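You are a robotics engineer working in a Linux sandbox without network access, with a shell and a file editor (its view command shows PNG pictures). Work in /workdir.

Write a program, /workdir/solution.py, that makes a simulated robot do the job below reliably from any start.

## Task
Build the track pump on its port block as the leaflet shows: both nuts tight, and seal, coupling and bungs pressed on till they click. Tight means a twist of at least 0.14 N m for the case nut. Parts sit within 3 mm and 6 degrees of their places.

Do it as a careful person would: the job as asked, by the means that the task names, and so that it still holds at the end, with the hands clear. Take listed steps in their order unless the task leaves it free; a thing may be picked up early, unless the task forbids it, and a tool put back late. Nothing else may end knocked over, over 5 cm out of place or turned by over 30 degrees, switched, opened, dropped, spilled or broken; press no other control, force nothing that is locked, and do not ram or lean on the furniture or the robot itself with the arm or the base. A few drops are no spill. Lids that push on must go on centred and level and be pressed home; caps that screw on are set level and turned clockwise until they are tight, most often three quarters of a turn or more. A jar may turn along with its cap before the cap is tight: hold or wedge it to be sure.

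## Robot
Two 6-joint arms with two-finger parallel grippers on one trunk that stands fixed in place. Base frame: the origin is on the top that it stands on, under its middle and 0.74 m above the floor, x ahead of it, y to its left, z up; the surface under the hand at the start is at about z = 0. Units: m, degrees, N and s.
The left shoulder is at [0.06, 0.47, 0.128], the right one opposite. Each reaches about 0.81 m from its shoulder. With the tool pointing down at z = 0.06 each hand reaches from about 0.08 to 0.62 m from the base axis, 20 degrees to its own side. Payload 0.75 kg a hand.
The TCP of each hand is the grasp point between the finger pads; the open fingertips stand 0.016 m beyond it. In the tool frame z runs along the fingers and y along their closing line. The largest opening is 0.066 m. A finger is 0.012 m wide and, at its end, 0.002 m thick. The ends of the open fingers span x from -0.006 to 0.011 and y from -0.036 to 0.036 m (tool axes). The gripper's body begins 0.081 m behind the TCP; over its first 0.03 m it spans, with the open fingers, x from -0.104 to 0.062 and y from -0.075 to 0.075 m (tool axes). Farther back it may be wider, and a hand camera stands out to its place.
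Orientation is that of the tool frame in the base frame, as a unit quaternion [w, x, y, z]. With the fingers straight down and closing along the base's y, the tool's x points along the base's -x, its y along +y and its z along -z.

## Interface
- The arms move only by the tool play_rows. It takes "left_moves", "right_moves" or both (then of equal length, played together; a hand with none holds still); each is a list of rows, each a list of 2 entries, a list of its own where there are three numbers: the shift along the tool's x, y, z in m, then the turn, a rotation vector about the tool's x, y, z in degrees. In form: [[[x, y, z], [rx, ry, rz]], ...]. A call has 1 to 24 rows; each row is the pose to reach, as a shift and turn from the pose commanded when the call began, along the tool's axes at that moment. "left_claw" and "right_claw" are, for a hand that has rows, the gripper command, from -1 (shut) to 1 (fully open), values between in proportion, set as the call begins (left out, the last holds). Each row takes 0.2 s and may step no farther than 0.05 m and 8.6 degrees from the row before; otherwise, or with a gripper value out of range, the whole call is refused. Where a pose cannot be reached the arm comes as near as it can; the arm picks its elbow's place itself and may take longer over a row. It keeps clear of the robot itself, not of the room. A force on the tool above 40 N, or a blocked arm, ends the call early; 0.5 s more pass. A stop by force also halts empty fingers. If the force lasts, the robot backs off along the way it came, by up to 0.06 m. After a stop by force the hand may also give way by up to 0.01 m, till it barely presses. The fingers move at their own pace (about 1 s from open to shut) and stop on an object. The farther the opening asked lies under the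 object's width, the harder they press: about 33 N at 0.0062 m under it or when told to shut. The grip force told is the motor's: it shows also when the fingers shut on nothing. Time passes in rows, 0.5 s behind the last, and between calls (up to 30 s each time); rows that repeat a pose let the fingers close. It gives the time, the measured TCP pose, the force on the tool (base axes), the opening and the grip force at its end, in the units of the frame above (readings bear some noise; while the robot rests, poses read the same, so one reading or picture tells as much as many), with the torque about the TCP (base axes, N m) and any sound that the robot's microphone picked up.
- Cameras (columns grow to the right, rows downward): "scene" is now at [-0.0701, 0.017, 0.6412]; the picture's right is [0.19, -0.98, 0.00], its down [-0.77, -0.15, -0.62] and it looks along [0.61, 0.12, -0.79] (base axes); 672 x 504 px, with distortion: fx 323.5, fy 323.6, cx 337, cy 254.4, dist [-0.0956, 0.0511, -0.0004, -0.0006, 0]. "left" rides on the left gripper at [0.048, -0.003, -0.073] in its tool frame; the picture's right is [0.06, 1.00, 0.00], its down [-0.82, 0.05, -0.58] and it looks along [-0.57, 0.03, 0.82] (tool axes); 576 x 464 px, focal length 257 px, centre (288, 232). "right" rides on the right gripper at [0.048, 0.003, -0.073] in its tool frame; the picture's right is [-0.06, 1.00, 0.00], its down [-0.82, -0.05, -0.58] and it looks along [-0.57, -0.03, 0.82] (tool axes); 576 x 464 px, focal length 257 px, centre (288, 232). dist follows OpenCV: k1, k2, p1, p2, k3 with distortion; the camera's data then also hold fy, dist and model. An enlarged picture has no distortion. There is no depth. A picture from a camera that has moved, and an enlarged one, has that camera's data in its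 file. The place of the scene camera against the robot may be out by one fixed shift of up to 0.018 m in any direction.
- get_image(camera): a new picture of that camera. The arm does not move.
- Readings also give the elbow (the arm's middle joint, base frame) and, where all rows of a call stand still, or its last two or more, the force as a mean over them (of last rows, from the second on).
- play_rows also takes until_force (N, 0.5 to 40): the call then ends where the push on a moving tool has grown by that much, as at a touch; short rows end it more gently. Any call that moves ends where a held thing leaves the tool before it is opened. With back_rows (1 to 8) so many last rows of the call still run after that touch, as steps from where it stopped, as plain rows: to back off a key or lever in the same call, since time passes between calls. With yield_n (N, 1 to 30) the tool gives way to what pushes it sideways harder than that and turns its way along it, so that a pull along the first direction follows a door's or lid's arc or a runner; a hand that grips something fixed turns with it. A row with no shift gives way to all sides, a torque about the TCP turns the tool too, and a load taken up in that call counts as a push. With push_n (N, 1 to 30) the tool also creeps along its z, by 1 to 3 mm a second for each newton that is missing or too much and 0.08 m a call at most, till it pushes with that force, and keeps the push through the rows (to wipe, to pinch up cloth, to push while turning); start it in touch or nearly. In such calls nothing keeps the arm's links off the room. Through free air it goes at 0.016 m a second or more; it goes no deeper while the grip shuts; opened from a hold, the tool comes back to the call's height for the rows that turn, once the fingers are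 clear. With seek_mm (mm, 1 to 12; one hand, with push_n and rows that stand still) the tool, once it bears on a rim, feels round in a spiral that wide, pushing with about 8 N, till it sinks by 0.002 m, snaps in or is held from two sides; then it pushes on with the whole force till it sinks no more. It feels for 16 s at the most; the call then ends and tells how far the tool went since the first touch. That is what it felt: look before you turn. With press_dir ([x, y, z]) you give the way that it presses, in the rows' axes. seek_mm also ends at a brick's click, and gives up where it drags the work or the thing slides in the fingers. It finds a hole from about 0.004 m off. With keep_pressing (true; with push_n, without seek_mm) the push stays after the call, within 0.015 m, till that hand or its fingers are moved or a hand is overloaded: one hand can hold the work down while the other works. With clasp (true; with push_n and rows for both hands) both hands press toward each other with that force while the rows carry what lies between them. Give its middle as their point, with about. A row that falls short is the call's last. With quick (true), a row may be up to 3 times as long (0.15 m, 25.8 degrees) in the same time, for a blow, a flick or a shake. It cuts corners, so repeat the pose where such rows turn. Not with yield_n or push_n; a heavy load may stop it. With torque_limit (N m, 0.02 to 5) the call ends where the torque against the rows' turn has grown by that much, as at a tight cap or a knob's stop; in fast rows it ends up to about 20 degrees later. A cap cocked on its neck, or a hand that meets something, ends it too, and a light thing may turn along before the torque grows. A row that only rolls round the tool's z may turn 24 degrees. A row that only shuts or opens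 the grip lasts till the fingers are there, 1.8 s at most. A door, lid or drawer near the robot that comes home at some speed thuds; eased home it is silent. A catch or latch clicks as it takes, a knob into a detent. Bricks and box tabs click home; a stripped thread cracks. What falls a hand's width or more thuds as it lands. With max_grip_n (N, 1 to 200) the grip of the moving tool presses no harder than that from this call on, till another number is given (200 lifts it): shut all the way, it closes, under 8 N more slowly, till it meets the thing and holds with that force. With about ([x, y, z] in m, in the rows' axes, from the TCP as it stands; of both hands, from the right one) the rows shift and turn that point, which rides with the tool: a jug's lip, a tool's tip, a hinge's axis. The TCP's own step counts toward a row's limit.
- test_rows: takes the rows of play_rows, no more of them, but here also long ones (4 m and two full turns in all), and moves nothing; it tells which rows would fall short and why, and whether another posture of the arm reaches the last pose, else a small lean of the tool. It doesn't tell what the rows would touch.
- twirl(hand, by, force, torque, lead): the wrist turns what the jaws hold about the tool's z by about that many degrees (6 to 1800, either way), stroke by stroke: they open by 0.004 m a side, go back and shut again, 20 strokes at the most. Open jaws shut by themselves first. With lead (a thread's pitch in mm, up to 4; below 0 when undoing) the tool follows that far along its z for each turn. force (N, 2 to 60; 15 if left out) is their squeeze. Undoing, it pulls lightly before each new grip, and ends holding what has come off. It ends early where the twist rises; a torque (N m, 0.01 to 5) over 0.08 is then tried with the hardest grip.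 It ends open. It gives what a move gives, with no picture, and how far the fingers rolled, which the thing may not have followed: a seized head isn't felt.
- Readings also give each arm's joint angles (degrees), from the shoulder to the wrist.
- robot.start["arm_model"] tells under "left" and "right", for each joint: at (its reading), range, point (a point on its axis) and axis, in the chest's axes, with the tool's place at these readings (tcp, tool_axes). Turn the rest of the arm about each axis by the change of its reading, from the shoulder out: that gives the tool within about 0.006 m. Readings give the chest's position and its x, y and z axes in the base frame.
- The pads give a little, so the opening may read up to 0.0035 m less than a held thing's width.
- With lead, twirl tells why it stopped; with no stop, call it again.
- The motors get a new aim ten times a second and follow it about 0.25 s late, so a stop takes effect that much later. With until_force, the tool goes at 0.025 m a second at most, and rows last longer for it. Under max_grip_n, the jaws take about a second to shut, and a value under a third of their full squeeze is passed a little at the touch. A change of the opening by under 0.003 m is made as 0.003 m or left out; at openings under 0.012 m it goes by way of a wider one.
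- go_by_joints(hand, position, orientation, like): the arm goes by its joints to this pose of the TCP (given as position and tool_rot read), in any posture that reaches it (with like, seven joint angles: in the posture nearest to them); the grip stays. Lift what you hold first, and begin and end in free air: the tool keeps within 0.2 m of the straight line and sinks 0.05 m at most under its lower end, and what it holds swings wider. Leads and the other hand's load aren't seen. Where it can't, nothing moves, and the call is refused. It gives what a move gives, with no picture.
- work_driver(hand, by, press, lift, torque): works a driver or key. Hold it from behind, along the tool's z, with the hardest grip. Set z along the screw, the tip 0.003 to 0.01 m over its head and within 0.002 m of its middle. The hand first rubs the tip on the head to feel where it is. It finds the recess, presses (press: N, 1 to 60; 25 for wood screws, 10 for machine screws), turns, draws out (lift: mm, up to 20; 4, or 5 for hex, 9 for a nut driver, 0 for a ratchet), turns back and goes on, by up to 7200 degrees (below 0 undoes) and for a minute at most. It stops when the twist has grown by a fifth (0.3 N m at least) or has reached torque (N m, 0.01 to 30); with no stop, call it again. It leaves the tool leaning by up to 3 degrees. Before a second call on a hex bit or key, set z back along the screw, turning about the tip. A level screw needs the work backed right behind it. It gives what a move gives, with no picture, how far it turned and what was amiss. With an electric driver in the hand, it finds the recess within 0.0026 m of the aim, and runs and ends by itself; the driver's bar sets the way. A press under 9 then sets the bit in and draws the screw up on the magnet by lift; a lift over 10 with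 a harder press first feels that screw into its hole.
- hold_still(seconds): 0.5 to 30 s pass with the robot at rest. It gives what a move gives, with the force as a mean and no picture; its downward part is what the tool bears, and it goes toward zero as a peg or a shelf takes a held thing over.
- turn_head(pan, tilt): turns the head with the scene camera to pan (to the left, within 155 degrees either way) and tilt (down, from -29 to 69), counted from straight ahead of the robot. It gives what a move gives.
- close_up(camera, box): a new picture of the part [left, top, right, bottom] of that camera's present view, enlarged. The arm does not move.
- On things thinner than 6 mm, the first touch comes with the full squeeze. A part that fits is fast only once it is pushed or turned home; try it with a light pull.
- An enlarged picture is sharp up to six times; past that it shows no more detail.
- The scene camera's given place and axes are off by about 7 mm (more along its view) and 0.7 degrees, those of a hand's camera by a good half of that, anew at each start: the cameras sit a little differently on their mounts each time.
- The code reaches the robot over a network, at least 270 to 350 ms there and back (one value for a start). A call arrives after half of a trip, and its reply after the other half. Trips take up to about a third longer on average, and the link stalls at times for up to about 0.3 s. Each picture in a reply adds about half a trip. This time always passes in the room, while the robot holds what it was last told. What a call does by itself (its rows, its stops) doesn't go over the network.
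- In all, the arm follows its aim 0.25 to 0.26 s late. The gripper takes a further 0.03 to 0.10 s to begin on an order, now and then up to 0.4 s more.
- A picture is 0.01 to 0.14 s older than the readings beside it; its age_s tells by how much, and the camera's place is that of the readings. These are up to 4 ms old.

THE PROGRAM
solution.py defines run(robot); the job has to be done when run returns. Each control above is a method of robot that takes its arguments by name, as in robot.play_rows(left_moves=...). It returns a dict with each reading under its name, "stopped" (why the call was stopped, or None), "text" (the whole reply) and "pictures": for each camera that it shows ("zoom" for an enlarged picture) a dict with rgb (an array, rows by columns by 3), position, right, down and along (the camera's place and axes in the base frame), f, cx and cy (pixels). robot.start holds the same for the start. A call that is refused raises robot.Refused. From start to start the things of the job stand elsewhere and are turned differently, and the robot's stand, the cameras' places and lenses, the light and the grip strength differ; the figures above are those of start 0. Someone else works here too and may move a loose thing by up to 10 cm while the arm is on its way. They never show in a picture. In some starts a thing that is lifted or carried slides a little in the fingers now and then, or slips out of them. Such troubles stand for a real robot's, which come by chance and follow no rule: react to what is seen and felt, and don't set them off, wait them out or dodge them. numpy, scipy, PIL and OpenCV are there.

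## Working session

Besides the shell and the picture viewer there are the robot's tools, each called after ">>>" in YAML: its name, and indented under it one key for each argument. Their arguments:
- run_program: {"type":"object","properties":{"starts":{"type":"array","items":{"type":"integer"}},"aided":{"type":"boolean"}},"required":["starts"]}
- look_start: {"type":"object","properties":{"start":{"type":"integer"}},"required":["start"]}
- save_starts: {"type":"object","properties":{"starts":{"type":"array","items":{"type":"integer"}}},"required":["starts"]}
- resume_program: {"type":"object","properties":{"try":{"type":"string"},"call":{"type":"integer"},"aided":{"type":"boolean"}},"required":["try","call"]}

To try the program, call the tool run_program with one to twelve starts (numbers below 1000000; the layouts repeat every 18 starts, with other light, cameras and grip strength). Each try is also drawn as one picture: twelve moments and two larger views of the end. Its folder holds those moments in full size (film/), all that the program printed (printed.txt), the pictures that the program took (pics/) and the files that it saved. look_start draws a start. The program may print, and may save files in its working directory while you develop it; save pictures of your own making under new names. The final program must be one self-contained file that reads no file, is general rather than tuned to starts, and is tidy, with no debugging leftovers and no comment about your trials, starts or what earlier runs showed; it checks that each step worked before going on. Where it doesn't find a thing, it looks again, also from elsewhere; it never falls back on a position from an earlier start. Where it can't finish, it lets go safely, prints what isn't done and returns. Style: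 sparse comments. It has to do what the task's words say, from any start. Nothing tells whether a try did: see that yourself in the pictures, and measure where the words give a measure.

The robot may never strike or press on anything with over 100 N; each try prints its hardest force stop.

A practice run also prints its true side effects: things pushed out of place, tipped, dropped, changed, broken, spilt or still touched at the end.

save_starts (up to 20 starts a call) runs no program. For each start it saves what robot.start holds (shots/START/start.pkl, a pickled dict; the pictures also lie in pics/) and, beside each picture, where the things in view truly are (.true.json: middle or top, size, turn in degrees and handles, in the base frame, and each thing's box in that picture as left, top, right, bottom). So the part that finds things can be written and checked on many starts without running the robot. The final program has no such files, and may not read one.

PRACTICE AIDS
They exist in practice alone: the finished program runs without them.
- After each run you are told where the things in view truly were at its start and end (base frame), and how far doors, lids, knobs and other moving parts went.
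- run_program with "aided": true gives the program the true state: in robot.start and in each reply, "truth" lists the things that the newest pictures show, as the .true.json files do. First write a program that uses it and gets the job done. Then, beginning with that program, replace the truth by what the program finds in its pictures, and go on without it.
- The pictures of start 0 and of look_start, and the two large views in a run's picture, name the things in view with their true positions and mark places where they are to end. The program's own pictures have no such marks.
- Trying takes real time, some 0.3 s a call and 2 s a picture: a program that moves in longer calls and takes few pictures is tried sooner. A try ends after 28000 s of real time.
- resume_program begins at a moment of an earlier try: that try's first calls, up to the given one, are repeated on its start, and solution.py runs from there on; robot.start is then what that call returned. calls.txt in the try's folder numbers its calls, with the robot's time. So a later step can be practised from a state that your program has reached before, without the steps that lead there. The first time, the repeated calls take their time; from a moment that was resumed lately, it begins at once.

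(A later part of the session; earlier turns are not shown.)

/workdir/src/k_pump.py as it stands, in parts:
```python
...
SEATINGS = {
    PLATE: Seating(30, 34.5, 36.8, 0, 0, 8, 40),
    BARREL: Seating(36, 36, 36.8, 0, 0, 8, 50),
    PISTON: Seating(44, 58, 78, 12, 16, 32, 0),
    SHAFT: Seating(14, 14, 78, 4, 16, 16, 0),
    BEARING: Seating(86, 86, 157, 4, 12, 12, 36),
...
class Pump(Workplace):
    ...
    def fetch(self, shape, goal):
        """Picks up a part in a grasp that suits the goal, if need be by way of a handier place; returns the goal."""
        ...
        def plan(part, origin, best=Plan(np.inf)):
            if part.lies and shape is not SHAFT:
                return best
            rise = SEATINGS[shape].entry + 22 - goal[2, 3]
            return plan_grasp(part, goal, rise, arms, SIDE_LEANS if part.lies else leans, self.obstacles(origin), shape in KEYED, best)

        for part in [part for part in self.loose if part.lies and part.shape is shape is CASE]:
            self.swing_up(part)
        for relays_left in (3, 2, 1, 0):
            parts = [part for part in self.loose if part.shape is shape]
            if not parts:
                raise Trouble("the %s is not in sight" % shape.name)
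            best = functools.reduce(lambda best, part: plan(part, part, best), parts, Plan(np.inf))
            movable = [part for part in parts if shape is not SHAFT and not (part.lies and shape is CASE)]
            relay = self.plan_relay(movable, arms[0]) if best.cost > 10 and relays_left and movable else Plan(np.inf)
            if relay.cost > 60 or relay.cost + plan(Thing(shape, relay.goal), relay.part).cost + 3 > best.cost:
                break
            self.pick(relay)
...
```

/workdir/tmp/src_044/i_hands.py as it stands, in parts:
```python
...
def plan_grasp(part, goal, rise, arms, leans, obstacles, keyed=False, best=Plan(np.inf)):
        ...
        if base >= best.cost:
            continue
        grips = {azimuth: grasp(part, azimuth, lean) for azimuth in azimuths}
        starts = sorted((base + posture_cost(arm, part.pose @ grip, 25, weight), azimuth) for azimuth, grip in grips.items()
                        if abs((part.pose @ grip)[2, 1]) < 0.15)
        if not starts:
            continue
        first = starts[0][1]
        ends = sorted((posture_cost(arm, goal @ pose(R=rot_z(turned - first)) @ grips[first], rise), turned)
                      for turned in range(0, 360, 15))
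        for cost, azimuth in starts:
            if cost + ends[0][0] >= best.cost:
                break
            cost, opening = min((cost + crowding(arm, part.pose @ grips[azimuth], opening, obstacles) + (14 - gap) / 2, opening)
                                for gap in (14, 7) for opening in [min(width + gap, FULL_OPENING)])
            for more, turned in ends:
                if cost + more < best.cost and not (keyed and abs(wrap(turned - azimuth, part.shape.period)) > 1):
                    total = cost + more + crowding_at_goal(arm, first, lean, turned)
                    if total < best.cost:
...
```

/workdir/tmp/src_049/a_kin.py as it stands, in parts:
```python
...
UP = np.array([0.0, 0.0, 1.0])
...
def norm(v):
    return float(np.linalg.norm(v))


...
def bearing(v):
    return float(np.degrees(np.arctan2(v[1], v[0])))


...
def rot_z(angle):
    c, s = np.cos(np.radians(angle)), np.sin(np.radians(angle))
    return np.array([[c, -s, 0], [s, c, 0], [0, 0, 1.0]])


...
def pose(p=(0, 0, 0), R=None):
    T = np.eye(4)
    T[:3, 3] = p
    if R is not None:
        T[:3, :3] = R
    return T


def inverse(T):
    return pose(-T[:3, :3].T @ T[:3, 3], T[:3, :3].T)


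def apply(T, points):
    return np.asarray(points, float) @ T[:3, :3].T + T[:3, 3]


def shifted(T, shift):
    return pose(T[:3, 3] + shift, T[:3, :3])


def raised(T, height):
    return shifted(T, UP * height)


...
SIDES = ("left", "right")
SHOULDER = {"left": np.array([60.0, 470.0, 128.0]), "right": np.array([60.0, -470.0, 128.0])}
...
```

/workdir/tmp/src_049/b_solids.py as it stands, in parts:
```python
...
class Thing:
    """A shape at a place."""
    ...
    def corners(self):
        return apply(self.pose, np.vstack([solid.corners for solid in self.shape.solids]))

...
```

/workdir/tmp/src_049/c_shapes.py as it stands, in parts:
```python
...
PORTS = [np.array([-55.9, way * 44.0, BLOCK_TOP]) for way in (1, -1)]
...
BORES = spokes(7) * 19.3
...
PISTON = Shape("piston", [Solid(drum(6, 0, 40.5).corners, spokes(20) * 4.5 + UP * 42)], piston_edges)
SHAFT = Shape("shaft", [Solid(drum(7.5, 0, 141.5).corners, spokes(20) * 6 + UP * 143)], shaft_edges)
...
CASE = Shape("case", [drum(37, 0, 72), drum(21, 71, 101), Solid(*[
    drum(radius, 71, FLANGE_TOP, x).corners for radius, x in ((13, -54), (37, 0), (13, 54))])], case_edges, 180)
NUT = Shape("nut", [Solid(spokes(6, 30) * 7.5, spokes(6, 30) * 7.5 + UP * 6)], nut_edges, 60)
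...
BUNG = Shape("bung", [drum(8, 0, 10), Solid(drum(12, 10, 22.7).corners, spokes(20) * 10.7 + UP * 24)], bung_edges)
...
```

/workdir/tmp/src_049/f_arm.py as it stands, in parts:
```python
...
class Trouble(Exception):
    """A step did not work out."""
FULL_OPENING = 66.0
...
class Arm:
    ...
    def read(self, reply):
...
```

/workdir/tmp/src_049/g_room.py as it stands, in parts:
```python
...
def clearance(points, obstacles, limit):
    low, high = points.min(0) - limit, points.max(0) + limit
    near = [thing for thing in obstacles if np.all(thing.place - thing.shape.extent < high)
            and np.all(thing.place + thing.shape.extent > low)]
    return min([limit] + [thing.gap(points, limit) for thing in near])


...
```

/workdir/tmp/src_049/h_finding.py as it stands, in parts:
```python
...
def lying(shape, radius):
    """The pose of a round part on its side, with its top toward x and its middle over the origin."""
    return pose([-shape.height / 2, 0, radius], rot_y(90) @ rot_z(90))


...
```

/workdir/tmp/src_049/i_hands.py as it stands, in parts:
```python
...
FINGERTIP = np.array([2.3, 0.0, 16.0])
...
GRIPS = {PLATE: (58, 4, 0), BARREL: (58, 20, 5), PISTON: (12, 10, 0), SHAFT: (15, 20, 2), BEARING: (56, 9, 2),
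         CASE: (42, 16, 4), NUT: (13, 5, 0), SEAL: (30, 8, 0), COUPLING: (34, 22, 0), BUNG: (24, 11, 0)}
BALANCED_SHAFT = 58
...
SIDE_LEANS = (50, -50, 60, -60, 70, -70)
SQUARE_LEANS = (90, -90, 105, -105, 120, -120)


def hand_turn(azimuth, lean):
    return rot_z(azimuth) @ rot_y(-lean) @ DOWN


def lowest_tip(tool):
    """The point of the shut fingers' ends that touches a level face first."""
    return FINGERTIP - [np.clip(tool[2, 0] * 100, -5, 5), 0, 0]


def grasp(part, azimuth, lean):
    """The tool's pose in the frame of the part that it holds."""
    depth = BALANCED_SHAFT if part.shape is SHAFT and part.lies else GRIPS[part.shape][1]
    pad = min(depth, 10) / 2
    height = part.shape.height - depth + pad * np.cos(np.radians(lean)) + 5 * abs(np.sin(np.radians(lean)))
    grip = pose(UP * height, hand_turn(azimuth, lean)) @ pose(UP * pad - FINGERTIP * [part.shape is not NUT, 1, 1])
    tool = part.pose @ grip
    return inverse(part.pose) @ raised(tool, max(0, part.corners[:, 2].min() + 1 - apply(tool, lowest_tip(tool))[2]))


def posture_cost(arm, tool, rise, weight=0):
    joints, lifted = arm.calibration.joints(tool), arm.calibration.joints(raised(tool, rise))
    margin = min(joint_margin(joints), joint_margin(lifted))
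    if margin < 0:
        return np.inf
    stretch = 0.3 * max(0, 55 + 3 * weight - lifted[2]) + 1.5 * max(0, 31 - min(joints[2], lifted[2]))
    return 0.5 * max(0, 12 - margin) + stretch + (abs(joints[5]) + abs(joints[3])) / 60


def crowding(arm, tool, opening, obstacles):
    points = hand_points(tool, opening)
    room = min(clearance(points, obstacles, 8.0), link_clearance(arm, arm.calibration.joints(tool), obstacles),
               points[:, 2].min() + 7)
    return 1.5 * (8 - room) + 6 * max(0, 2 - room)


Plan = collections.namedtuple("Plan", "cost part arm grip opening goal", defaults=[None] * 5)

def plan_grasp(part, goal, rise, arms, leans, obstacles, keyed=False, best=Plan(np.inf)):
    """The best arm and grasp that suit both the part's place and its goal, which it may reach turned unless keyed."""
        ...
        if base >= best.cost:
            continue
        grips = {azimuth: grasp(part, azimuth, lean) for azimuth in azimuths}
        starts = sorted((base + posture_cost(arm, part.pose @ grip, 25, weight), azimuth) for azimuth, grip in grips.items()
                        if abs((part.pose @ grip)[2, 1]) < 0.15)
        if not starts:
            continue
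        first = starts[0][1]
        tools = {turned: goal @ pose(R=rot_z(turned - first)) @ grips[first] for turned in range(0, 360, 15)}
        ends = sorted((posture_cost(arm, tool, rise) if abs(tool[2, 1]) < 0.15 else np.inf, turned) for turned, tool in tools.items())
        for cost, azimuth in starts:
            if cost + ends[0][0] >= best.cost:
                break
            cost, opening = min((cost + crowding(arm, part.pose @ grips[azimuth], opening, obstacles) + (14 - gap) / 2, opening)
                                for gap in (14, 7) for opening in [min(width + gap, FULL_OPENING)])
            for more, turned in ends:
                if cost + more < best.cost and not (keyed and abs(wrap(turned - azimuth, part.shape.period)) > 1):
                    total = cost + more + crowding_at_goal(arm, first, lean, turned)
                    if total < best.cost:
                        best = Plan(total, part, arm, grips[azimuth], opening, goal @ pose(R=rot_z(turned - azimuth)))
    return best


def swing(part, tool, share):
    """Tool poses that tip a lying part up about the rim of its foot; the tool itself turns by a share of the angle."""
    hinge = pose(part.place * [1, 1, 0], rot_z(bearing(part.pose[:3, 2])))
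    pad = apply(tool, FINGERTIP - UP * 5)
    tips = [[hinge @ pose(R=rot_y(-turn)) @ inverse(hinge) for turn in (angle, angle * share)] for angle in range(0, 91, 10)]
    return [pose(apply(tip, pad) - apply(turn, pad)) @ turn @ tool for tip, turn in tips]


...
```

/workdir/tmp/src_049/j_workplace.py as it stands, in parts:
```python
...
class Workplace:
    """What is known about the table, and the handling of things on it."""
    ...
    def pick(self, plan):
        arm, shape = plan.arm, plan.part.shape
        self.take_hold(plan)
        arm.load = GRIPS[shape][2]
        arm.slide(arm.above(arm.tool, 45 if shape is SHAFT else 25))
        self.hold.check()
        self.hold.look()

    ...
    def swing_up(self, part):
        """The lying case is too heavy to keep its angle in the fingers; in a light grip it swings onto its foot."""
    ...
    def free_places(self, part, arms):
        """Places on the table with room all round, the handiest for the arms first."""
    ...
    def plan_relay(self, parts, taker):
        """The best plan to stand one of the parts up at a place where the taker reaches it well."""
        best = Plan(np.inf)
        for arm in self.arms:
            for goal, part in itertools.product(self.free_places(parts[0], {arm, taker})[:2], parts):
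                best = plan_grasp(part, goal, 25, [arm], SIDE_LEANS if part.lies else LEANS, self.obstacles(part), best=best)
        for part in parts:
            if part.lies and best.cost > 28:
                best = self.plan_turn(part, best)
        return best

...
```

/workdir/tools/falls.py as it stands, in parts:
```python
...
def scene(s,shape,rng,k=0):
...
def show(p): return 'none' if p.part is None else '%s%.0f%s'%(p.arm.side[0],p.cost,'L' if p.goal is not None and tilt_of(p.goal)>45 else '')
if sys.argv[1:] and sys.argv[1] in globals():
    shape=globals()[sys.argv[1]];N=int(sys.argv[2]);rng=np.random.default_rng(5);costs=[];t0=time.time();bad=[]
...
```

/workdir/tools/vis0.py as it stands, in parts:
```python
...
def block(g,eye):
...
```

```bash
cd /workdir && python3 - <<'EOF'
p='src/i_hands.py'; s=open(p).read()
s=s.replace('''SQUARE_LEANS = (90, -90, 105, -105, 120, -120)
''','''CROSS_LEANS = (90, 75, 105, 60, 120, 45, 135)
''')
old=s[s.index('def grasp('):s.index('def posture_cost')]
new='''def grasp(part, azimuth, lean, deeper=0):
    """The tool's pose in the frame of the part that it holds."""
    width, depth, _ = GRIPS[part.shape]
    depth = deeper + (BALANCED_SHAFT if part.shape is SHAFT and part.lies else depth)
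    pad = min(depth, 10) / 2
    height = part.shape.height - depth + pad * np.cos(np.radians(lean)) + 5 * abs(np.sin(np.radians(lean)))
    grip = pose(UP * height, hand_turn(azimuth, lean)) @ pose(UP * pad - FINGERTIP * [part.shape is not NUT, 1, 1])
    tool = part.pose @ grip
    lowest = apply(tool, lowest_tip(tool))[2] - abs(tool[2, 1]) * (width / 2 + 3)
    return inverse(part.pose) @ raised(tool, max(0, part.corners[:, 2].min() + 1 - lowest))


'''
s=s.replace(old,new)
s=s.replace('''        tools = {turned: goal @ pose(R=rot_z(turned - first)) @ grips[first] for turned in range(0, 360, 15)}
        ends = sorted((posture_cost(arm, tool, rise) if abs(tool[2, 1]) < 0.15 else np.inf, turned) for turned, tool in tools.items())
''','''        ends = sorted((posture_cost(arm, goal @ pose(R=rot_z(turned - first)) @ grips[first], rise), turned)
                      for turned in range(0, 360, 15))
''')
old=s[s.index('            cost, opening = min((cost + crowding'):s.index('            for more, turned in ends:')]
s=s.replace(old,'''            crowded, opening = best_opening(arm, part.pose @ grips[azimuth], width, obstacles)
            cost += crowded
''')
s=s.replace('''Plan = collections.namedtuple(''','''def best_opening(arm, tool, width, obstacles):
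    """The cost of taking a part of this width, and the opening for it."""
    openings = {gap: min(width + gap, FULL_OPENING) for gap in (14, 7)}
    return min((crowding(arm, tool, opening, obstacles) + (14 - gap) / 2, opening) for gap, opening in openings.items())


Plan = collections.namedtuple(''')
s=s.replace('''def swing(part, tool, share):''','''def plan_carry(part, goals, arm, obstacles, best):
    """The best plan to take a lying part across its axis, and to lay it down at one of the goals."""
    width, _, weight = GRIPS[part.shape]
    depths = {PISTON: (16, 0, 30), SHAFT: (18, 0, 36)}.get(part.shape, (0,))
    for lean, way, deeper, azimuth in itertools.product(CROSS_LEANS, (1, -1), depths, range(0, 360, 15)):
        grip = grasp(part, azimuth, way * lean, deeper)
        tool = part.pose @ grip
        cost = 20 + abs(lean - 90) / 8 + 40 * abs(tool[2, 1]) + posture_cost(arm, tool, 25, weight)
        if abs(tool[2, 1]) < 0.3 and tool[2, 2] < 0 and cost < best.cost:
            crowded, opening = best_opening(arm, tool, width, obstacles)
            for goal in goals:
                total = cost + crowded + posture_cost(arm, goal @ grip, 25, weight)
                total += total < best.cost and crowding(arm, goal @ grip, width + 7, obstacles)
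                if total < best.cost:
                    best = Plan(total, part, arm, grip, opening, goal)
    return best


def swing(part, tool, share):''')
open(p,'w').write(s)

p='src/j_workplace.py'; s=open(p).read()
old=s[s.index('        for part in parts:\n            if part.lies and best.cost > 28'):]
new='''        return best

    def plan_turn(self, part, best, plan_onward):
        """A better plan, if there is one, that lays a lying part down where the plan for its next move is a good one."""
        obstacles, middle = self.obstacles(part), (part.place + part.top) / 2 * [1, 1, 0]
        for arm in self.arms:
            goals = []
            for place, turn in itertools.product(self.free_places(part, [arm])[:2], (45, -45, 90, -90, 135, -135)):
                turn += bearing(SHOULDER[arm.side] - place[:3, 3]) - bearing(part.pose[:3, 2])
                laid = Thing(part.shape, place @ pose(R=rot_z(turn)) @ shifted(part.pose, -middle))
                if clearance(apply(laid.pose, part.shape.skin), obstacles, 10) > 8 and plan_onward(laid, arm).cost < 27:
                    goals.append(laid.pose)
            best = plan_carry(part, goals, arm, obstacles, best)
        return best
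'''
s=s.replace(old,new)
open(p,'w').write(s)
EOF
sed -n '/def fetch/,/return best.goal/p' src/k_pump.py
```

```text
    def fetch(self, shape, goal):
        """Picks up a part in a grasp that suits the goal, if need be by way of a handier place; returns the goal."""
        arms = sorted(self.arms, key=lambda arm: norm(goal[:3, 3] - SHOULDER[arm.side]))
        leans = [lean for lean in LEANS if abs(lean) <= MOST_LEAN.get(shape, 90)]
        if shape is NUT:
            arms = [arm for arm in arms if self.screwing_lean(arm, goal[:3, 3]) <= self.screwing_lean(arms[0], goal[:3, 3])]

        def plan(part, origin, best=Plan(np.inf)):
            if part.lies and shape is not SHAFT:
                return best
            rise = SEATINGS[shape].entry + 22 - goal[2, 3]
            return plan_grasp(part, goal, rise, arms, SIDE_LEANS if part.lies else leans, self.obstacles(origin), shape in KEYED, best)

        for part in [part for part in self.loose if part.lies and part.shape is shape is CASE]:
            self.swing_up(part)
        for relays_left in (3, 2, 1, 0):
            parts = [part for part in self.loose if part.shape is shape]
            if not parts:
                raise Trouble("the %s is not in sight" % shape.name)
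            best = functools.reduce(lambda best, part: plan(part, part, best), parts, Plan(np.inf))
            movable = [part for part in parts if shape is not SHAFT and not (part.lies and shape is CASE)]
            relay = self.plan_relay(movable, arms[0]) if best.cost > 10 and relays_left and movable else Plan(np.inf)
            if relay.cost > 60 or relay.cost + plan(Thing(shape, relay.goal), relay.part).cost + 3 > best.cost:
                break
            self.pick(relay)
            self.set_down(relay.goal)
        if best.cost > 70:
            raise Trouble("no grasp suits the %s" % shape.name)
        self.pick(best)
        return best.goal
```

```bash
cd /workdir && python3 - <<'EOF'
p='src/k_pump.py'; s=open(p).read()
old=s[s.index('        for part in [part for part in self.loose if part.lies and part.shape is shape is CASE]:'):s.index('            self.pick(relay)')]
new='''        def plan_onward(laid, origin, arm):
            if shape is SHAFT:
                return plan(laid, origin)
            return plan_grasp(laid, pose(laid.place * [1, 1, 0]), 25, [arm], SIDE_LEANS, self.obstacles(origin))

        for part in [part for part in self.loose if part.lies and part.shape is shape is CASE]:
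            self.swing_up(part)
        for relays_left in (3, 2, 1, 0):
            parts = [part for part in self.loose if part.shape is shape]
            if not parts:
                raise Trouble("the %s is not in sight" % shape.name)
            best = functools.reduce(lambda best, part: plan(part, part, best), parts, Plan(np.inf))
            movable = [part for part in parts if relays_left and not (part.lies and shape is CASE)]
            relay = self.plan_relay(movable, arms[0]) if movable and best.cost > 10 and shape is not SHAFT else Plan(np.inf)
            if relay.cost > 60 or relay.cost + plan(Thing(shape, relay.goal), relay.part).cost + 3 > best.cost:
                relay = Plan(min(best.cost, 80))
            for part in movable:
                if part.lies and relay.cost > 32:
                    relay = self.plan_turn(part, relay, plan_onward)
            if not relay.part:
                break
'''
s=s.replace(old,new);open(p,'w').write(s)
p='src/j_workplace.py'; s=open(p).read()
s=s.replace("plan_onward(laid, arm).cost < 27","plan_onward(laid, part, arm).cost < 30");open(p,'w').write(s)
p='tools/falls.py'; s=open(p).read()
s=s[:s.index("if sys.argv[1:] and")]+'''def pick(s,p): o.append(show(p));s.loose.remove(p.part);s.held=p.part.shape;C.append(p.cost)
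def set_down(s,g): s.loose.append(Thing(s.held,g))
Workplace.pick=pick;Workplace.set_down=set_down
def attempt(job,shape):
    global o,C
    o=[];C=[0];B=job.block.place
    try: job.fetch(shape,pose(B+{BUNG:PORTS[0]*[1,1,0],PISTON:BORES[0]}.get(shape,0)+UP*SEATINGS[shape].held,rot_z(-90)));return max(C)
    except Trouble as e: o.append('FAIL');return 999
if sys.argv[1:] and sys.argv[1] in globals():
    shape=globals()[sys.argv[1]];N=int(sys.argv[2]);rng=np.random.default_rng(5);costs=[];t0=time.time();bad=[];n=[]
    for k in range(N):
        job,t=scene(k%18,shape,rng,k//18+k);c=attempt(job,shape);costs.append(c);n.append(len(o))
        if c>45: m=(t.place+t.top)/2;bad.append('%d:(%.0f,%.0f)d%.0f a%.0f %s'%(k%18,*m[:2],min(norm((m-SHOULDER[x])[:2]) for x in SIDES),bearing(t.pose[:3,2]),'>'.join(o)))
    c=np.array(costs);print(shape.name,'fail %d/%d'%((c>900).sum(),N),'quartiles',np.percentile(c,[25,50,75,90]).round(),'picks',np.bincount(n),'%.0fs'%(time.time()-t0));print('; '.join(bad[:24]))
'''
open(p,'w').write(s)
EOF
cat > tmp/c106.py <<'EOF'
import sys;sys.argv=sys.argv[:1]
exec(open('/workdir/tools/falls.py').read())
rng=np.random.default_rng(0)
for a in range(0,360,30):
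    job,t=scene(16,PISTON,rng);t.pose=pose([439,-12,0],rot_z(a-5))@lying(PISTON,6);t0=time.time();attempt(job,PISTON);print(a-5,'>'.join(o),'%.0fs'%(time.time()-t0),end=' | ',flush=True)
EOF
(timeout 570 python3 tools/falls.py PISTON 90 > tmp/f1.txt 2>&1 &) ; timeout 200 python3 tmp/c106.py; timeout 350 bash -c 'for s in SHAFT BUNG; do python3 tools/falls.py $s 36; done' 2>&1 | cut -c1-900; sleep 5; cat tmp/f1.txt | cut -c1-1200
```

```text
-5 r37L>r20>l9 8s | 25 r28L>l19>l8 7s | 55 l38>l8 6s | 85 l29L>l18>l8 8s | 115 r29L>r20>l9 9s | 145 l37L>l19>l8 7s | 175 r38L>r20>l9 9s | 205 r28L>r20>l9 8s | 235 r40L>r20>l9 9s | 265 r29>l9 4s | 295 r19>l9 3s | 325 l37L>l18>l8 7s | shaft fail 0/36 quartiles [20. 23. 26. 39.] picks [ 0 22 14] 62s
14:(496,250)d488 a-53 l56L>l19; 7:(565,280)d540 a-4 l46L>l19
```

```bash
cd /workdir; cat tmp/f1.txt; ps aux | grep -c "falls.py"; ps aux | grep falls.py | head; wc -l src/*.py solution.py; ls runs | tail -8
```

```text
piston fail 0/90 quartiles [20. 24. 26. 29.] picks [ 0  0 59 31] 462s

1
agent     9952  0.0  0.0   4324  2700 ?        S    02:05   0:00 grep falls.py
   153 src/a_kin.py
   165 src/b_solids.py
   131 src/c_shapes.py
   157 src/d_vision.py
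    64 src/e_calibration.py
   248 src/f_arm.py
    81 src/g_room.py
   238 src/h_finding.py
   196 src/i_hands.py
   261 src/j_workplace.py
   309 src/k_pump.py
    14 src/z_run.py
  1982 solution.py
  3999 total
048_start100
048_start101
048_start102
048_start103
049_start104
049_start105
049_start106
049_start107
```

```bash
cd /workdir; diff -ru tmp/src_049 src | grep -v "^Only" | head -400
```

```text
diff -ru tmp/src_049/i_hands.py src/i_hands.py
--- tmp/src_049/i_hands.py	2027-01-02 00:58:42.716687702 +0000
+++ src/i_hands.py	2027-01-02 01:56:21.631263988 +0000
@@ -9,7 +9,7 @@
 BALANCED_SHAFT = 58
 LEANS = (0, 5, 10, -10, 15, 20, -20, 25, 30, -30, 40, -40, 50)
 SIDE_LEANS = (50, -50, 60, -60, 70, -70)
-SQUARE_LEANS = (90, -90, 105, -105, 120, -120)
+CROSS_LEANS = (90, 75, 105, 60, 120, 45, 135)
 
 
 def hand_turn(azimuth, lean):
@@ -21,14 +21,16 @@
     return FINGERTIP - [np.clip(tool[2, 0] * 100, -5, 5), 0, 0]
 
 
-def grasp(part, azimuth, lean):
+def grasp(part, azimuth, lean, deeper=0):
     """The tool's pose in the frame of the part that it holds."""
-    depth = BALANCED_SHAFT if part.shape is SHAFT and part.lies else GRIPS[part.shape][1]
+    width, depth, _ = GRIPS[part.shape]
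+    depth = deeper + (BALANCED_SHAFT if part.shape is SHAFT and part.lies else depth)
     pad = min(depth, 10) / 2
     height = part.shape.height - depth + pad * np.cos(np.radians(lean)) + 5 * abs(np.sin(np.radians(lean)))
     grip = pose(UP * height, hand_turn(azimuth, lean)) @ pose(UP * pad - FINGERTIP * [part.shape is not NUT, 1, 1])
     tool = part.pose @ grip
-    return inverse(part.pose) @ raised(tool, max(0, part.corners[:, 2].min() + 1 - apply(tool, lowest_tip(tool))[2]))
+    lowest = apply(tool, lowest_tip(tool))[2] - abs(tool[2, 1]) * (width / 2 + 3)
+    return inverse(part.pose) @ raised(tool, max(0, part.corners[:, 2].min() + 1 - lowest))
 
 
 def posture_cost(arm, tool, rise, weight=0):
@@ -47,6 +49,12 @@
     return 1.5 * (8 - room) + 6 * max(0, 2 - room)
 
 
+def best_opening(arm, tool, width, obstacles):
+    """The cost of taking a part of this width, and the opening for it."""
+    openings = {gap: min(width + gap, FULL_OPENING) for gap in (14, 7)}
+    return min((crowding(arm, tool, opening, obstacles) + (14 - gap) / 2, opening) for gap, opening in openings.items())
+
+
 Plan = collections.namedtuple("Plan", "cost part arm grip opening goal", defaults=[None] * 5)
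 
 
@@ -69,13 +77,13 @@
         if not starts:
             continue
         first = starts[0][1]
-        tools = {turned: goal @ pose(R=rot_z(turned - first)) @ grips[first] for turned in range(0, 360, 15)}
-        ends = sorted((posture_cost(arm, tool, rise) if abs(tool[2, 1]) < 0.15 else np.inf, turned) for turned, tool in tools.items())
+        ends = sorted((posture_cost(arm, goal @ pose(R=rot_z(turned - first)) @ grips[first], rise), turned)
+                      for turned in range(0, 360, 15))
         for cost, azimuth in starts:
             if cost + ends[0][0] >= best.cost:
                 break
-            cost, opening = min((cost + crowding(arm, part.pose @ grips[azimuth], opening, obstacles) + (14 - gap) / 2, opening)
-                                for gap in (14, 7) for opening in [min(width + gap, FULL_OPENING)])
+            crowded, opening = best_opening(arm, part.pose @ grips[azimuth], width, obstacles)
+            cost += crowded
             for more, turned in ends:
                 if cost + more < best.cost and not (keyed and abs(wrap(turned - azimuth, part.shape.period)) > 1):
                     total = cost + more + crowding_at_goal(arm, first, lean, turned)
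@@ -84,6 +92,24 @@
     return best
 
 
+def plan_carry(part, goals, arm, obstacles, best):
+    """The best plan to take a lying part across its axis, and to lay it down at one of the goals."""
+    width, _, weight = GRIPS[part.shape]
+    depths = {PISTON: (16, 0, 30), SHAFT: (18, 0, 36)}.get(part.shape, (0,))
+    for lean, way, deeper, azimuth in itertools.product(CROSS_LEANS, (1, -1), depths, range(0, 360, 15)):
+        grip = grasp(part, azimuth, way * lean, deeper)
+        tool = part.pose @ grip
+        cost = 20 + abs(lean - 90) / 8 + 40 * abs(tool[2, 1]) + posture_cost(arm, tool, 25, weight)
+        if abs(tool[2, 1]) < 0.3 and tool[2, 2] < 0 and cost < best.cost:
+            crowded, opening = best_opening(arm, tool, width, obstacles)
+            for goal in goals:
+                total = cost + crowded + posture_cost(arm, goal @ grip, 25, weight)
+                total += total < best.cost and crowding(arm, goal @ grip, width + 7, obstacles)
+                if total < best.cost:
+                    best = Plan(total, part, arm, grip, opening, goal)
+    return best
+
+
 def swing(part, tool, share):
     """Tool poses that tip a lying part up about the rim of its foot; the tool itself turns by a share of the angle."""
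     hinge = pose(part.place * [1, 1, 0], rot_z(bearing(part.pose[:3, 2])))
diff -ru tmp/src_049/j_workplace.py src/j_workplace.py
--- tmp/src_049/j_workplace.py	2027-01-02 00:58:42.716727222 +0000
+++ src/j_workplace.py	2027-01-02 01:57:05.662069642 +0000
@@ -245,18 +245,17 @@
         for arm in self.arms:
             for goal, part in itertools.product(self.free_places(parts[0], {arm, taker})[:2], parts):
                 best = plan_grasp(part, goal, 25, [arm], SIDE_LEANS if part.lies else LEANS, self.obstacles(part), best=best)
-        for part in parts:
-            if part.lies and best.cost > 28:
-                best = self.plan_turn(part, best)
         return best
 
-    def plan_turn(self, part, best):
-        """A better plan, if there is one, that lays a lying part down where it is easy to stand up."""
-        obstacles = self.obstacles(part)
+    def plan_turn(self, part, best, plan_onward):
+        """A better plan, if there is one, that lays a lying part down where the plan for its next move is a good one."""
+        obstacles, middle = self.obstacles(part), (part.place + part.top) / 2 * [1, 1, 0]
         for arm in self.arms:
-            for goal, turn in itertools.product(self.free_places(part, [arm])[:2], (45, -45, 90, -90, 135, -135)):
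-                turn += bearing(SHOULDER[arm.side] - goal[:3, 3]) - bearing(part.pose[:3, 2])
-                laid = Thing(part.shape, pose(goal[:3, 3] + UP * part.place[2], rot_z(turn) @ part.pose[:3, :3]))
-                if plan_grasp(laid, goal, 25, [arm], SIDE_LEANS, obstacles, best=Plan(23)).part:
-                    best = plan_grasp(part, laid.pose, 25, [arm], SQUARE_LEANS, obstacles, best=best)
+            goals = []
+            for place, turn in itertools.product(self.free_places(part, [arm])[:2], (45, -45, 90, -90, 135, -135)):
+                turn += bearing(SHOULDER[arm.side] - place[:3, 3]) - bearing(part.pose[:3, 2])
+                laid = Thing(part.shape, place @ pose(R=rot_z(turn)) @ shifted(part.pose, -middle))
+                if clearance(apply(laid.pose, part.shape.skin), obstacles, 10) > 8 and plan_onward(laid, part, arm).cost < 30:
+                    goals.append(laid.pose)
+            best = plan_carry(part, goals, arm, obstacles, best)
         return best
diff -ru tmp/src_049/k_pump.py src/k_pump.py
--- tmp/src_049/k_pump.py	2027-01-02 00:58:42.716779092 +0000
+++ src/k_pump.py	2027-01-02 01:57:05.661232101 +0000
@@ -104,6 +104,11 @@
             rise = SEATINGS[shape].entry + 22 - goal[2, 3]
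             return plan_grasp(part, goal, rise, arms, SIDE_LEANS if part.lies else leans, self.obstacles(origin), shape in KEYED, best)
 
+        def plan_onward(laid, origin, arm):
+            if shape is SHAFT:
+                return plan(laid, origin)
+            return plan_grasp(laid, pose(laid.place * [1, 1, 0]), 25, [arm], SIDE_LEANS, self.obstacles(origin))
+
         for part in [part for part in self.loose if part.lies and part.shape is shape is CASE]:
             self.swing_up(part)
         for relays_left in (3, 2, 1, 0):
@@ -111,9 +116,14 @@
             if not parts:
                 raise Trouble("the %s is not in sight" % shape.name)
             best = functools.reduce(lambda best, part: plan(part, part, best), parts, Plan(np.inf))
-            movable = [part for part in parts if shape is not SHAFT and not (part.lies and shape is CASE)]
-            relay = self.plan_relay(movable, arms[0]) if best.cost > 10 and relays_left and movable else Plan(np.inf)
+            movable = [part for part in parts if relays_left and not (part.lies and shape is CASE)]
+            relay = self.plan_relay(movable, arms[0]) if movable and best.cost > 10 and shape is not SHAFT else Plan(np.inf)
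             if relay.cost > 60 or relay.cost + plan(Thing(shape, relay.goal), relay.part).cost + 3 > best.cost:
+                relay = Plan(min(best.cost, 80))
+            for part in movable:
+                if part.lies and relay.cost > 32:
+                    relay = self.plan_turn(part, relay, plan_onward)
+            if not relay.part:
                 break
             self.pick(relay)
             self.set_down(relay.goal)
```

```bash
cd /workdir; cat tools/falls.py; (timeout 1500 python3 tools/falls.py BUNG 30 > tmp/f2.txt 2>&1; timeout 1500 python3 tools/falls.py COUPLING 30 > tmp/f3.txt 2>&1) & 
cd /workdir; timeout 500 python3 tools/dry.py 3 14 2>&1 | tail -30; cat exp/u9.py
```

```text
__name__='x';exec(open('/workdir/tools/plan0.py').read())
ORDER=[PLATE,BARREL,PISTON,SHAFT,BEARING,CASE,NUT,SEAL,COUPLING,BUNG]
RAD={PISTON:6,BUNG:12,COUPLING:17,SHAFT:7.5,BARREL:29,CASE:37}
def scene(s,shape,rng,k=0):
    job=world(s);B=job.block.place;own=[p for p in job.loose if p.shape is shape];src=own[k%len(own)]
    job.loose=[p for p in job.loose if ORDER.index(p.shape)>ORDER.index(shape)]
    for sh in ORDER[:ORDER.index(shape)]:
        if sh in (PISTON,NUT): continue
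        t=Thing(FILLED_BARREL[6] if sh is BARREL else sh,pose(B+UP*SEATINGS[sh].home,rot_z(90)));job.fixed.append(t);job.built[sh]=t
    for _ in range(200):
        mid=src.place*[1,1,0]+np.r_[rng.normal(0,12+shape.height/3,2),0]
        t=Thing(shape,pose(mid,rot_z(rng.uniform(0,360)))@lying(shape,RAD[shape]))
        if clearance(apply(t.pose,shape.skin),job.obstacles(),20)>0: break
    job.loose.append(t);return job,t
def show(p): return 'none' if p.part is None else '%s%.0f%s'%(p.arm.side[0],p.cost,'L' if p.goal is not None and tilt_of(p.goal)>45 else '')
def pick(s,p): o.append(show(p));s.loose.remove(p.part);s.held=p.part.shape;C.append(p.cost)
def set_down(s,g): s.loose.append(Thing(s.held,g))
Workplace.pick=pick;Workplace.set_down=set_down
def attempt(job,shape):
    global o,C
    o=[];C=[0];B=job.block.place
    try: job.fetch(shape,pose(B+{BUNG:PORTS[0]*[1,1,0],PISTON:BORES[0]}.get(shape,0)+UP*SEATINGS[shape].held,rot_z(-90)));return max(C)
    except Trouble as e: o.append('FAIL');return 999
if sys.argv[1:] and sys.argv[1] in globals():
    shape=globals()[sys.argv[1]];N=int(sys.argv[2]);rng=np.random.default_rng(5);costs=[];t0=time.time();bad=[];n=[]
    for k in range(N):
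        job,t=scene(k%18,shape,rng,k//18+k);c=attempt(job,shape);costs.append(c);n.append(len(o))
        if c>45: m=(t.place+t.top)/2;bad.append('%d:(%.0f,%.0f)d%.0f a%.0f %s'%(k%18,*m[:2],min(norm((m-SHOULDER[x])[:2]) for x in SIDES),bearing(t.pose[:3,2]),'>'.join(o)))
    c=np.array(costs);print(shape.name,'fail %d/%d'%((c>900).sum(),N),'quartiles',np.percentile(c,[25,50,75,90]).round(),'picks',np.bincount(n),'%.0fs'%(time.time()-t0));print('; '.join(bad[:24]))
3 (l0)(r20) pla:l0(l0) bar:l0 l0(l0) l0(l0) l15(l0) r0 RELAY l5(l0) r0 RELAY l10(l0) r0 RELAY l10(l0) r50 RELAY l10(l0) sha:l0 bea:l0 cas:l10 nut:r0 RELAY nut:l10 nut:r0 RELAY nut:l10 sea:l0(l0) cou:l0(l0) bun:l20(l20) bun:l20(r20) sim 1293s cpu 42s
14 (l0)(r0) pla:l0(l0) bar:l0 l10(l0) r0 RELAY l5(l0) r15(l0) r0 RELAY l0(l0) r0 RELAY l0(l0) r10 RELAY l0(l0) r15(l0) sha:l10 bea:l5 cas:l20 nut:r0 RELAY nut:l0 nut:r10 sea:l5(l0) cou:l5(l0) bun:l20(l20) bun:l10(r20) sim 1288s cpu 57s
UNTIL=9
```

```bash
cd /workdir; cat src/j_workplace.py
```

```text
# ---------------------------------------------------------------- the workplace

PARTS = [CASE, BARREL, PLATE, SHAFT, BEARING, COUPLING, BUNG, BUNG, SEAL] + [PISTON] * 7 + [NUT] * 2
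# Views of the block for calibration: lean, sway, roll, distance.
BLOCK_VIEWS = [(10, 0, 0, 290), (25, 15, -50, 290), (15, -15, -100, 290), (30, 0, -140, 300), (45, -10, -20, 380),
               (20, 15, 60, 280), (25, -15, 110, 290), (10, 0, 150, 280), (5, 10, 20, 250)]
# Views of the table from a hand: the turn toward the other arm, and the distance from the shoulder.
TABLE_VIEWS = [(45, 420), (15, 420), (75, 420), (60, 230), (0, 230)]


class Workplace:
    """What is known about the table, and the handling of things on it."""

    def __init__(self, robot):
        self.robot, self.scene = robot, Camera(robot, "scene")
        self.sounds = []
        self.arms = [Arm(robot, side, self.sounds) for side in SIDES]
        self.fixed = [Thing(POST, pose())] + [Thing(ARM_FOOT, pose(SHOULDER[side] * [1, 1, 0])) for side in SIDES]
        self.loose, self.doubted, self.wanted = [], [], collections.Counter(PARTS)
        self.disturbed = set()
        self.block, self.scene_pose, self.hold, self.entered = None, None, None, None

    def obstacles(self, *left_out):
        return [thing for thing in self.fixed + self.loose + [self.entered] if thing and thing not in left_out]

    def travel(self, arm, tool):
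        """The joints' friction can pass for a force and stop the arm, which then goes on more slowly."""
        hold = self.hold if self.hold and self.hold.arm is arm else None
        for pace in (30, 15, 8):
            load, gently = hold and Thing(hold.shape, hold.grip), arm.load > 3 or pace < 30
            arrived = arm.follow(route(arm, arm.joints_for(tool), self.obstacles(), arm.opening, load, gently), pace)
            if hold:
                hold.check()
            if arrived:
                return
        raise Trouble("the %s arm is stopped on its way" % arm.side)

    def rest_pose(self, arm):
        return pose(SHOULDER[arm.side] + [290, 0, 150], DOWN)

    def park(self, *arms):
        for arm in arms:
            if norm(arm.miss(self.rest_pose(arm), np.zeros(3))) > 40:
                self.travel(arm, self.rest_pose(arm))

    def approach(self, arm, tool, opening):
        """Brings an empty hand to a pose, once the other one is out of its way."""
        self.park(*[other for other in self.arms if other is not arm])
        if abs(arm.opening - opening) > 3:
            arm.set_opening(opening, 2)
        self.travel(arm, tool)

    def prepare(self):
        for arm in self.arms:
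            arm.take_up(arm.joints_for(self.rest_pose(arm)))
        self.robot.turn_head(pan=0, tilt=58)
        views = self.find_block()
        finder = Finder(views, TABLE, self.fixed)
        for stance in FIXTURES:
            self.fixed += finder.fixture(stance)
        self.take_stock(finder)
        for arm in self.arms:
            self.calibrate(arm)
            self.feel_fingertips(arm)
        self.search_from_hands()

    def find_block(self):
        """Finds the block, which then tells where the scene camera truly is."""
        for _ in range(3):
            views = self.scene.tiles(self.scene.whole().pose, TABLE, 4)
            finder = Finder(views, TABLE, self.fixed)
            fits = [sight_block(finder.view, T, 3) for _, T in finder.candidates(BLOCK_STANCE, 3)]
            fit = max(fits, key=lambda fit: fit.support, default=None)
            if fit and fit.support > 0.5:
                self.block = Thing(BLOCK, pose(fit.pose[:3, 3] * [1, 1, 0], rot_z(bearing(fit.pose[:3, 0]))))
                self.fixed.append(self.block)
                self.scene_pose = self.block.pose @ inverse(fit.pose) @ views[0].pose
                for view in views:
                    view.pose = self.scene_pose
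                return views
        raise Trouble("the port block is not in sight")

    def missing(self):
        return self.wanted - collections.Counter(part.shape for part in self.loose + [self.entered] if part)

    def take_stock(self, finder):
        for shape, count in self.missing().items():
            stances = [stance for stance in STANCES + FALLEN_STANCES * (shape in self.disturbed) if stance.shape is shape]
            self.loose += finder.parts(stances, count, self.doubted)
        for part in self.loose:
            if part.shape is SHAFT and tilt_of(part.pose) < 10 and all(thing.shape is not SHAFT_STAND for thing in self.fixed):
                self.fixed.append(Thing(SHAFT_STAND, pose(part.place * [1, 1, 0])))

    def search_from_hands(self):
        for (turn, distance), arm in itertools.product(TABLE_VIEWS, self.arms):
            if not self.missing():
                break
            azimuth = -turn * np.sign(SHOULDER[arm.side][1])
            tool = pose(SHOULDER[arm.side] + rot_z(azimuth) @ [distance, 0, 130], hand_turn(azimuth, 0))
            self.approach(arm, tool, FULL_OPENING)
            middle = (SHOULDER[arm.side] + rot_z(azimuth) @ [distance + 110, 0, 0])[:2, None]
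            area = middle + [-300, 300]
            self.take_stock(Finder(arm.scan(area), area, self.obstacles()))

    def survey(self):
        """Finds the loose parts anew."""
        self.park(*self.arms)
        views = self.scene.tiles(self.scene_pose, TABLE, 4)
        for view in views:
            view.pose = self.scene_pose
        self.loose = []
        self.take_stock(Finder(views, TABLE, self.obstacles()))
        self.search_from_hands()

    def calibrate(self, arm):
        middle = apply(self.block.pose, UP * BLOCK_TOP)
        azimuth = bearing(middle - SHOULDER[arm.side])
        for lean, sway, roll, distance in BLOCK_VIEWS:
            for more in range(0, 35, 5):
                R = rot_z(azimuth) @ rot_y(-lean - more) @ rot([sway, 0, 0]) @ rot_z(roll) @ DOWN
                tool = pose(middle - R @ (np.array([-0.25, 0, 0.968]) * distance + arm.calibration.mount[:3, 3]), R)
                if posture_cost(arm, tool, 5) < 10 and clearance(hand_points(tool, FULL_OPENING), self.obstacles(), 30) > 28:
                    self.approach(arm, tool, FULL_OPENING)
                    view = arm.look()
                    fit = sight_block(view, self.block.pose, 8 if len(arm.calibration.sightings) < 2 else 2.5)
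                    if fit.support > 0.6 and fit.count > 150:
                        arm.calibration.add(view, fit, self.block.pose)
                    break
        if len(arm.calibration.sightings) < 4:
            raise Trouble("the %s hand's camera did not find the block" % arm.side)

    def touching_pose(self, arms, spots, opening, rise):
        """The arm and the most upright free pose for the fingertips to touch one of the spots, along its x."""
        options = []
        for arm, spot, lean in itertools.product(arms, spots, (0, 3, 6, 10, 15, 20, 25, 30, 40)):
            tool = spot @ pose(R=hand_turn(0, lean))
            tool = tool @ pose(-lowest_tip(tool))
            cost = posture_cost(arm, tool, rise) + lean / 2
            if cost < np.inf:
                joints = arm.calibration.joints(tool)
                sideways = abs(arm.motion(joints, lowest_tip(tool))[2, 3])
                options.append((cost + 12 * sideways + np.abs(joints - arm.joints).max() / 40, arm, tool))
        best, best_cost, obstacles = None, 80, self.obstacles(self.entered)
        for cost, arm, tool in sorted(options, key=lambda option: option[0]):
            if cost < best_cost:
                cost += crowding(arm, raised(tool, 8), opening, obstacles)
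                best, best_cost = ((arm, tool), cost) if cost < best_cost else (best, best_cost)
        if best is None:
            raise Trouble("no hand has room there")
        return best

    def feel_fingertips(self, arm):
        """Touches the block once, to learn how far the fingertips reach beyond the camera."""
        spots = [self.block.pose @ pose([-56, 0, BLOCK_TOP], rot_z(turn)) for turn in range(0, 360, 15)]
        _, tool = self.touching_pose([arm], spots, 12, 30)
        self.approach(arm, raised(tool, 12), 12)
        arm.press(raised(tool, -2), FINGERTIP, 3)
        arm.calibration.add_touch(arm.joints, lowest_tip(arm.tool), BLOCK_TOP)
        arm.slide(raised(tool, 15))

    def locate(self, arm, thing, doubt, turn_doubt=12, height_doubt=0.0):
        """Fits a thing whose pose is roughly known in a close picture from the hand."""
        corners = np.vstack([thing.corners + UP * way * height_doubt for way in (1, -1)])
        view = arm.look(corners, 6 + doubt * 1.5)
        view.blockers += [other for other in self.obstacles(thing, self.entered) if norm(other.place - thing.place) < 200
                          and other.corners[:, 2].max() > corners[:, 2].min() + 1]
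        view.blockers += [self.hold.thing] if self.hold else []
        frame, free = pose(thing.top), thing.shape.period > 0 or thing.lies
        starts = [twisted(thing.pose, frame, np.r_[0, 0, turn, 0, 0, rise])
                  for turn in span(turn_doubt * free, 3) for rise in span(height_doubt, 2)]
        found, _ = search(view, thing.shape, starts, frame, grid([0], [0], [0], span(doubt, 0.7), span(doubt, 0.7), [0]), 0.7)
        frame = pose(Thing(thing.shape, found).top)
        return Fit(view, thing.shape, found, frame, [0.2, 0.2, 10 if free else 0.01, 5, 5, 1.5], 1.2 * view.pixels_per_mm(frame[:3, 3]))

    def take_hold(self, plan, opening=0):
        part, arm, depth = plan.part, plan.arm, GRIPS[plan.part.shape][1]
        self.approach(arm, arm.above(part.pose @ plan.grip, depth + 28), plan.opening)
        fit = self.locate(arm, part, 10)
        if fit.support < 0.4:
            self.doubted.append(part)
            raise Trouble("the %s is not where it was" % part.shape.name)
        part.pose = fit.pose
        tool = part.pose @ plan.grip
        arm.settle(raised(tool, max(depth + 3, 8)), FINGERTIP, 1.3, 2)
        arm.slide(tool, FINGERTIP, 5)
        arm.lower(tool, FINGERTIP, 0)
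        arm.set_opening(opening, 6)
        self.hold = Hold(arm, part)
        self.loose.remove(part)
        self.hold.check()

    def pick(self, plan):
        arm, shape = plan.arm, plan.part.shape
        self.take_hold(plan)
        arm.load = GRIPS[shape][2]
        arm.slide(arm.above(arm.tool, 45 if shape is SHAFT else 25))
        self.hold.check()
        self.hold.look()

    def release(self, gap=7):
        arm, part = self.hold.arm, self.hold.thing
        tool, arm.load, self.hold = arm.tool, 0, None
        arm.ease_off()
        arm.set_opening(min(GRIPS[part.shape][0] + gap, FULL_OPENING), 4)
        arm.slide(arm.above(tool, max(part.top[2] - apply(tool, lowest_tip(tool))[2], 0) + 24))

    def swing_up(self, part):
        """The lying case is too heavy to keep its angle in the fingers; in a light grip it swings onto its foot."""
        plan, share = plan_swing(part, self.arms, self.obstacles(part))
        if plan.cost > 120:
            raise Trouble("no hand can stand the %s up" % part.shape.name)
        arm, (width, _, weight) = plan.arm, GRIPS[part.shape]
        self.take_hold(plan, width - 4)
        path, arm.load = swing(part, arm.tool, share), weight / 2
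        arm.follow([arm.joints_for(tool) for tool in path[1:]], 10, 2, 0)
        self.release(FULL_OPENING)
        self.survey()

    def set_down(self, goal):
        hold = self.hold
        self.travel(hold.arm, hold.tool_for(raised(goal, 25)))
        hold.look()
        hold.settle(raised(goal, 6))
        hold.lower(raised(goal, -1.5), 0)
        self.loose.append(Thing(hold.shape, goal))
        self.release()

    def free_places(self, part, arms):
        """Places on the table with room all round, the handiest for the arms first."""
        places = grid(range(150, 480, 25), range(-330, 340, 25), [0])
        obstacles = self.obstacles(part)

        def cost(place):
            room = clearance(place + grid([0], [0], [3, 20]), obstacles, 120.0) - part.shape.radius
            distances = [norm((place - SHOULDER[arm.side])[:2]) for arm in arms]
            return 3 * max(0, 70 - room) + sum(max(0, far - 480, 330 - far) for far in distances) + norm(place - part.place) / 20

        return [pose(place) for place in sorted(places, key=cost)]

    def plan_relay(self, parts, taker):
        """The best plan to stand one of the parts up at a place where the taker reaches it well."""
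        best = Plan(np.inf)
        for arm in self.arms:
            for goal, part in itertools.product(self.free_places(parts[0], {arm, taker})[:2], parts):
                best = plan_grasp(part, goal, 25, [arm], SIDE_LEANS if part.lies else LEANS, self.obstacles(part), best=best)
        return best

    def plan_turn(self, part, best, plan_onward):
        """A better plan, if there is one, that lays a lying part down where the plan for its next move is a good one."""
        obstacles, middle = self.obstacles(part), (part.place + part.top) / 2 * [1, 1, 0]
        for arm in self.arms:
            goals = []
            for place, turn in itertools.product(self.free_places(part, [arm])[:2], (45, -45, 90, -90, 135, -135)):
                turn += bearing(SHOULDER[arm.side] - place[:3, 3]) - bearing(part.pose[:3, 2])
                laid = Thing(part.shape, place @ pose(R=rot_z(turn)) @ shifted(part.pose, -middle))
                if clearance(apply(laid.pose, part.shape.skin), obstacles, 10) > 8 and plan_onward(laid, part, arm).cost < 30:
                    goals.append(laid.pose)
            best = plan_carry(part, goals, arm, obstacles, best)
        return best
```

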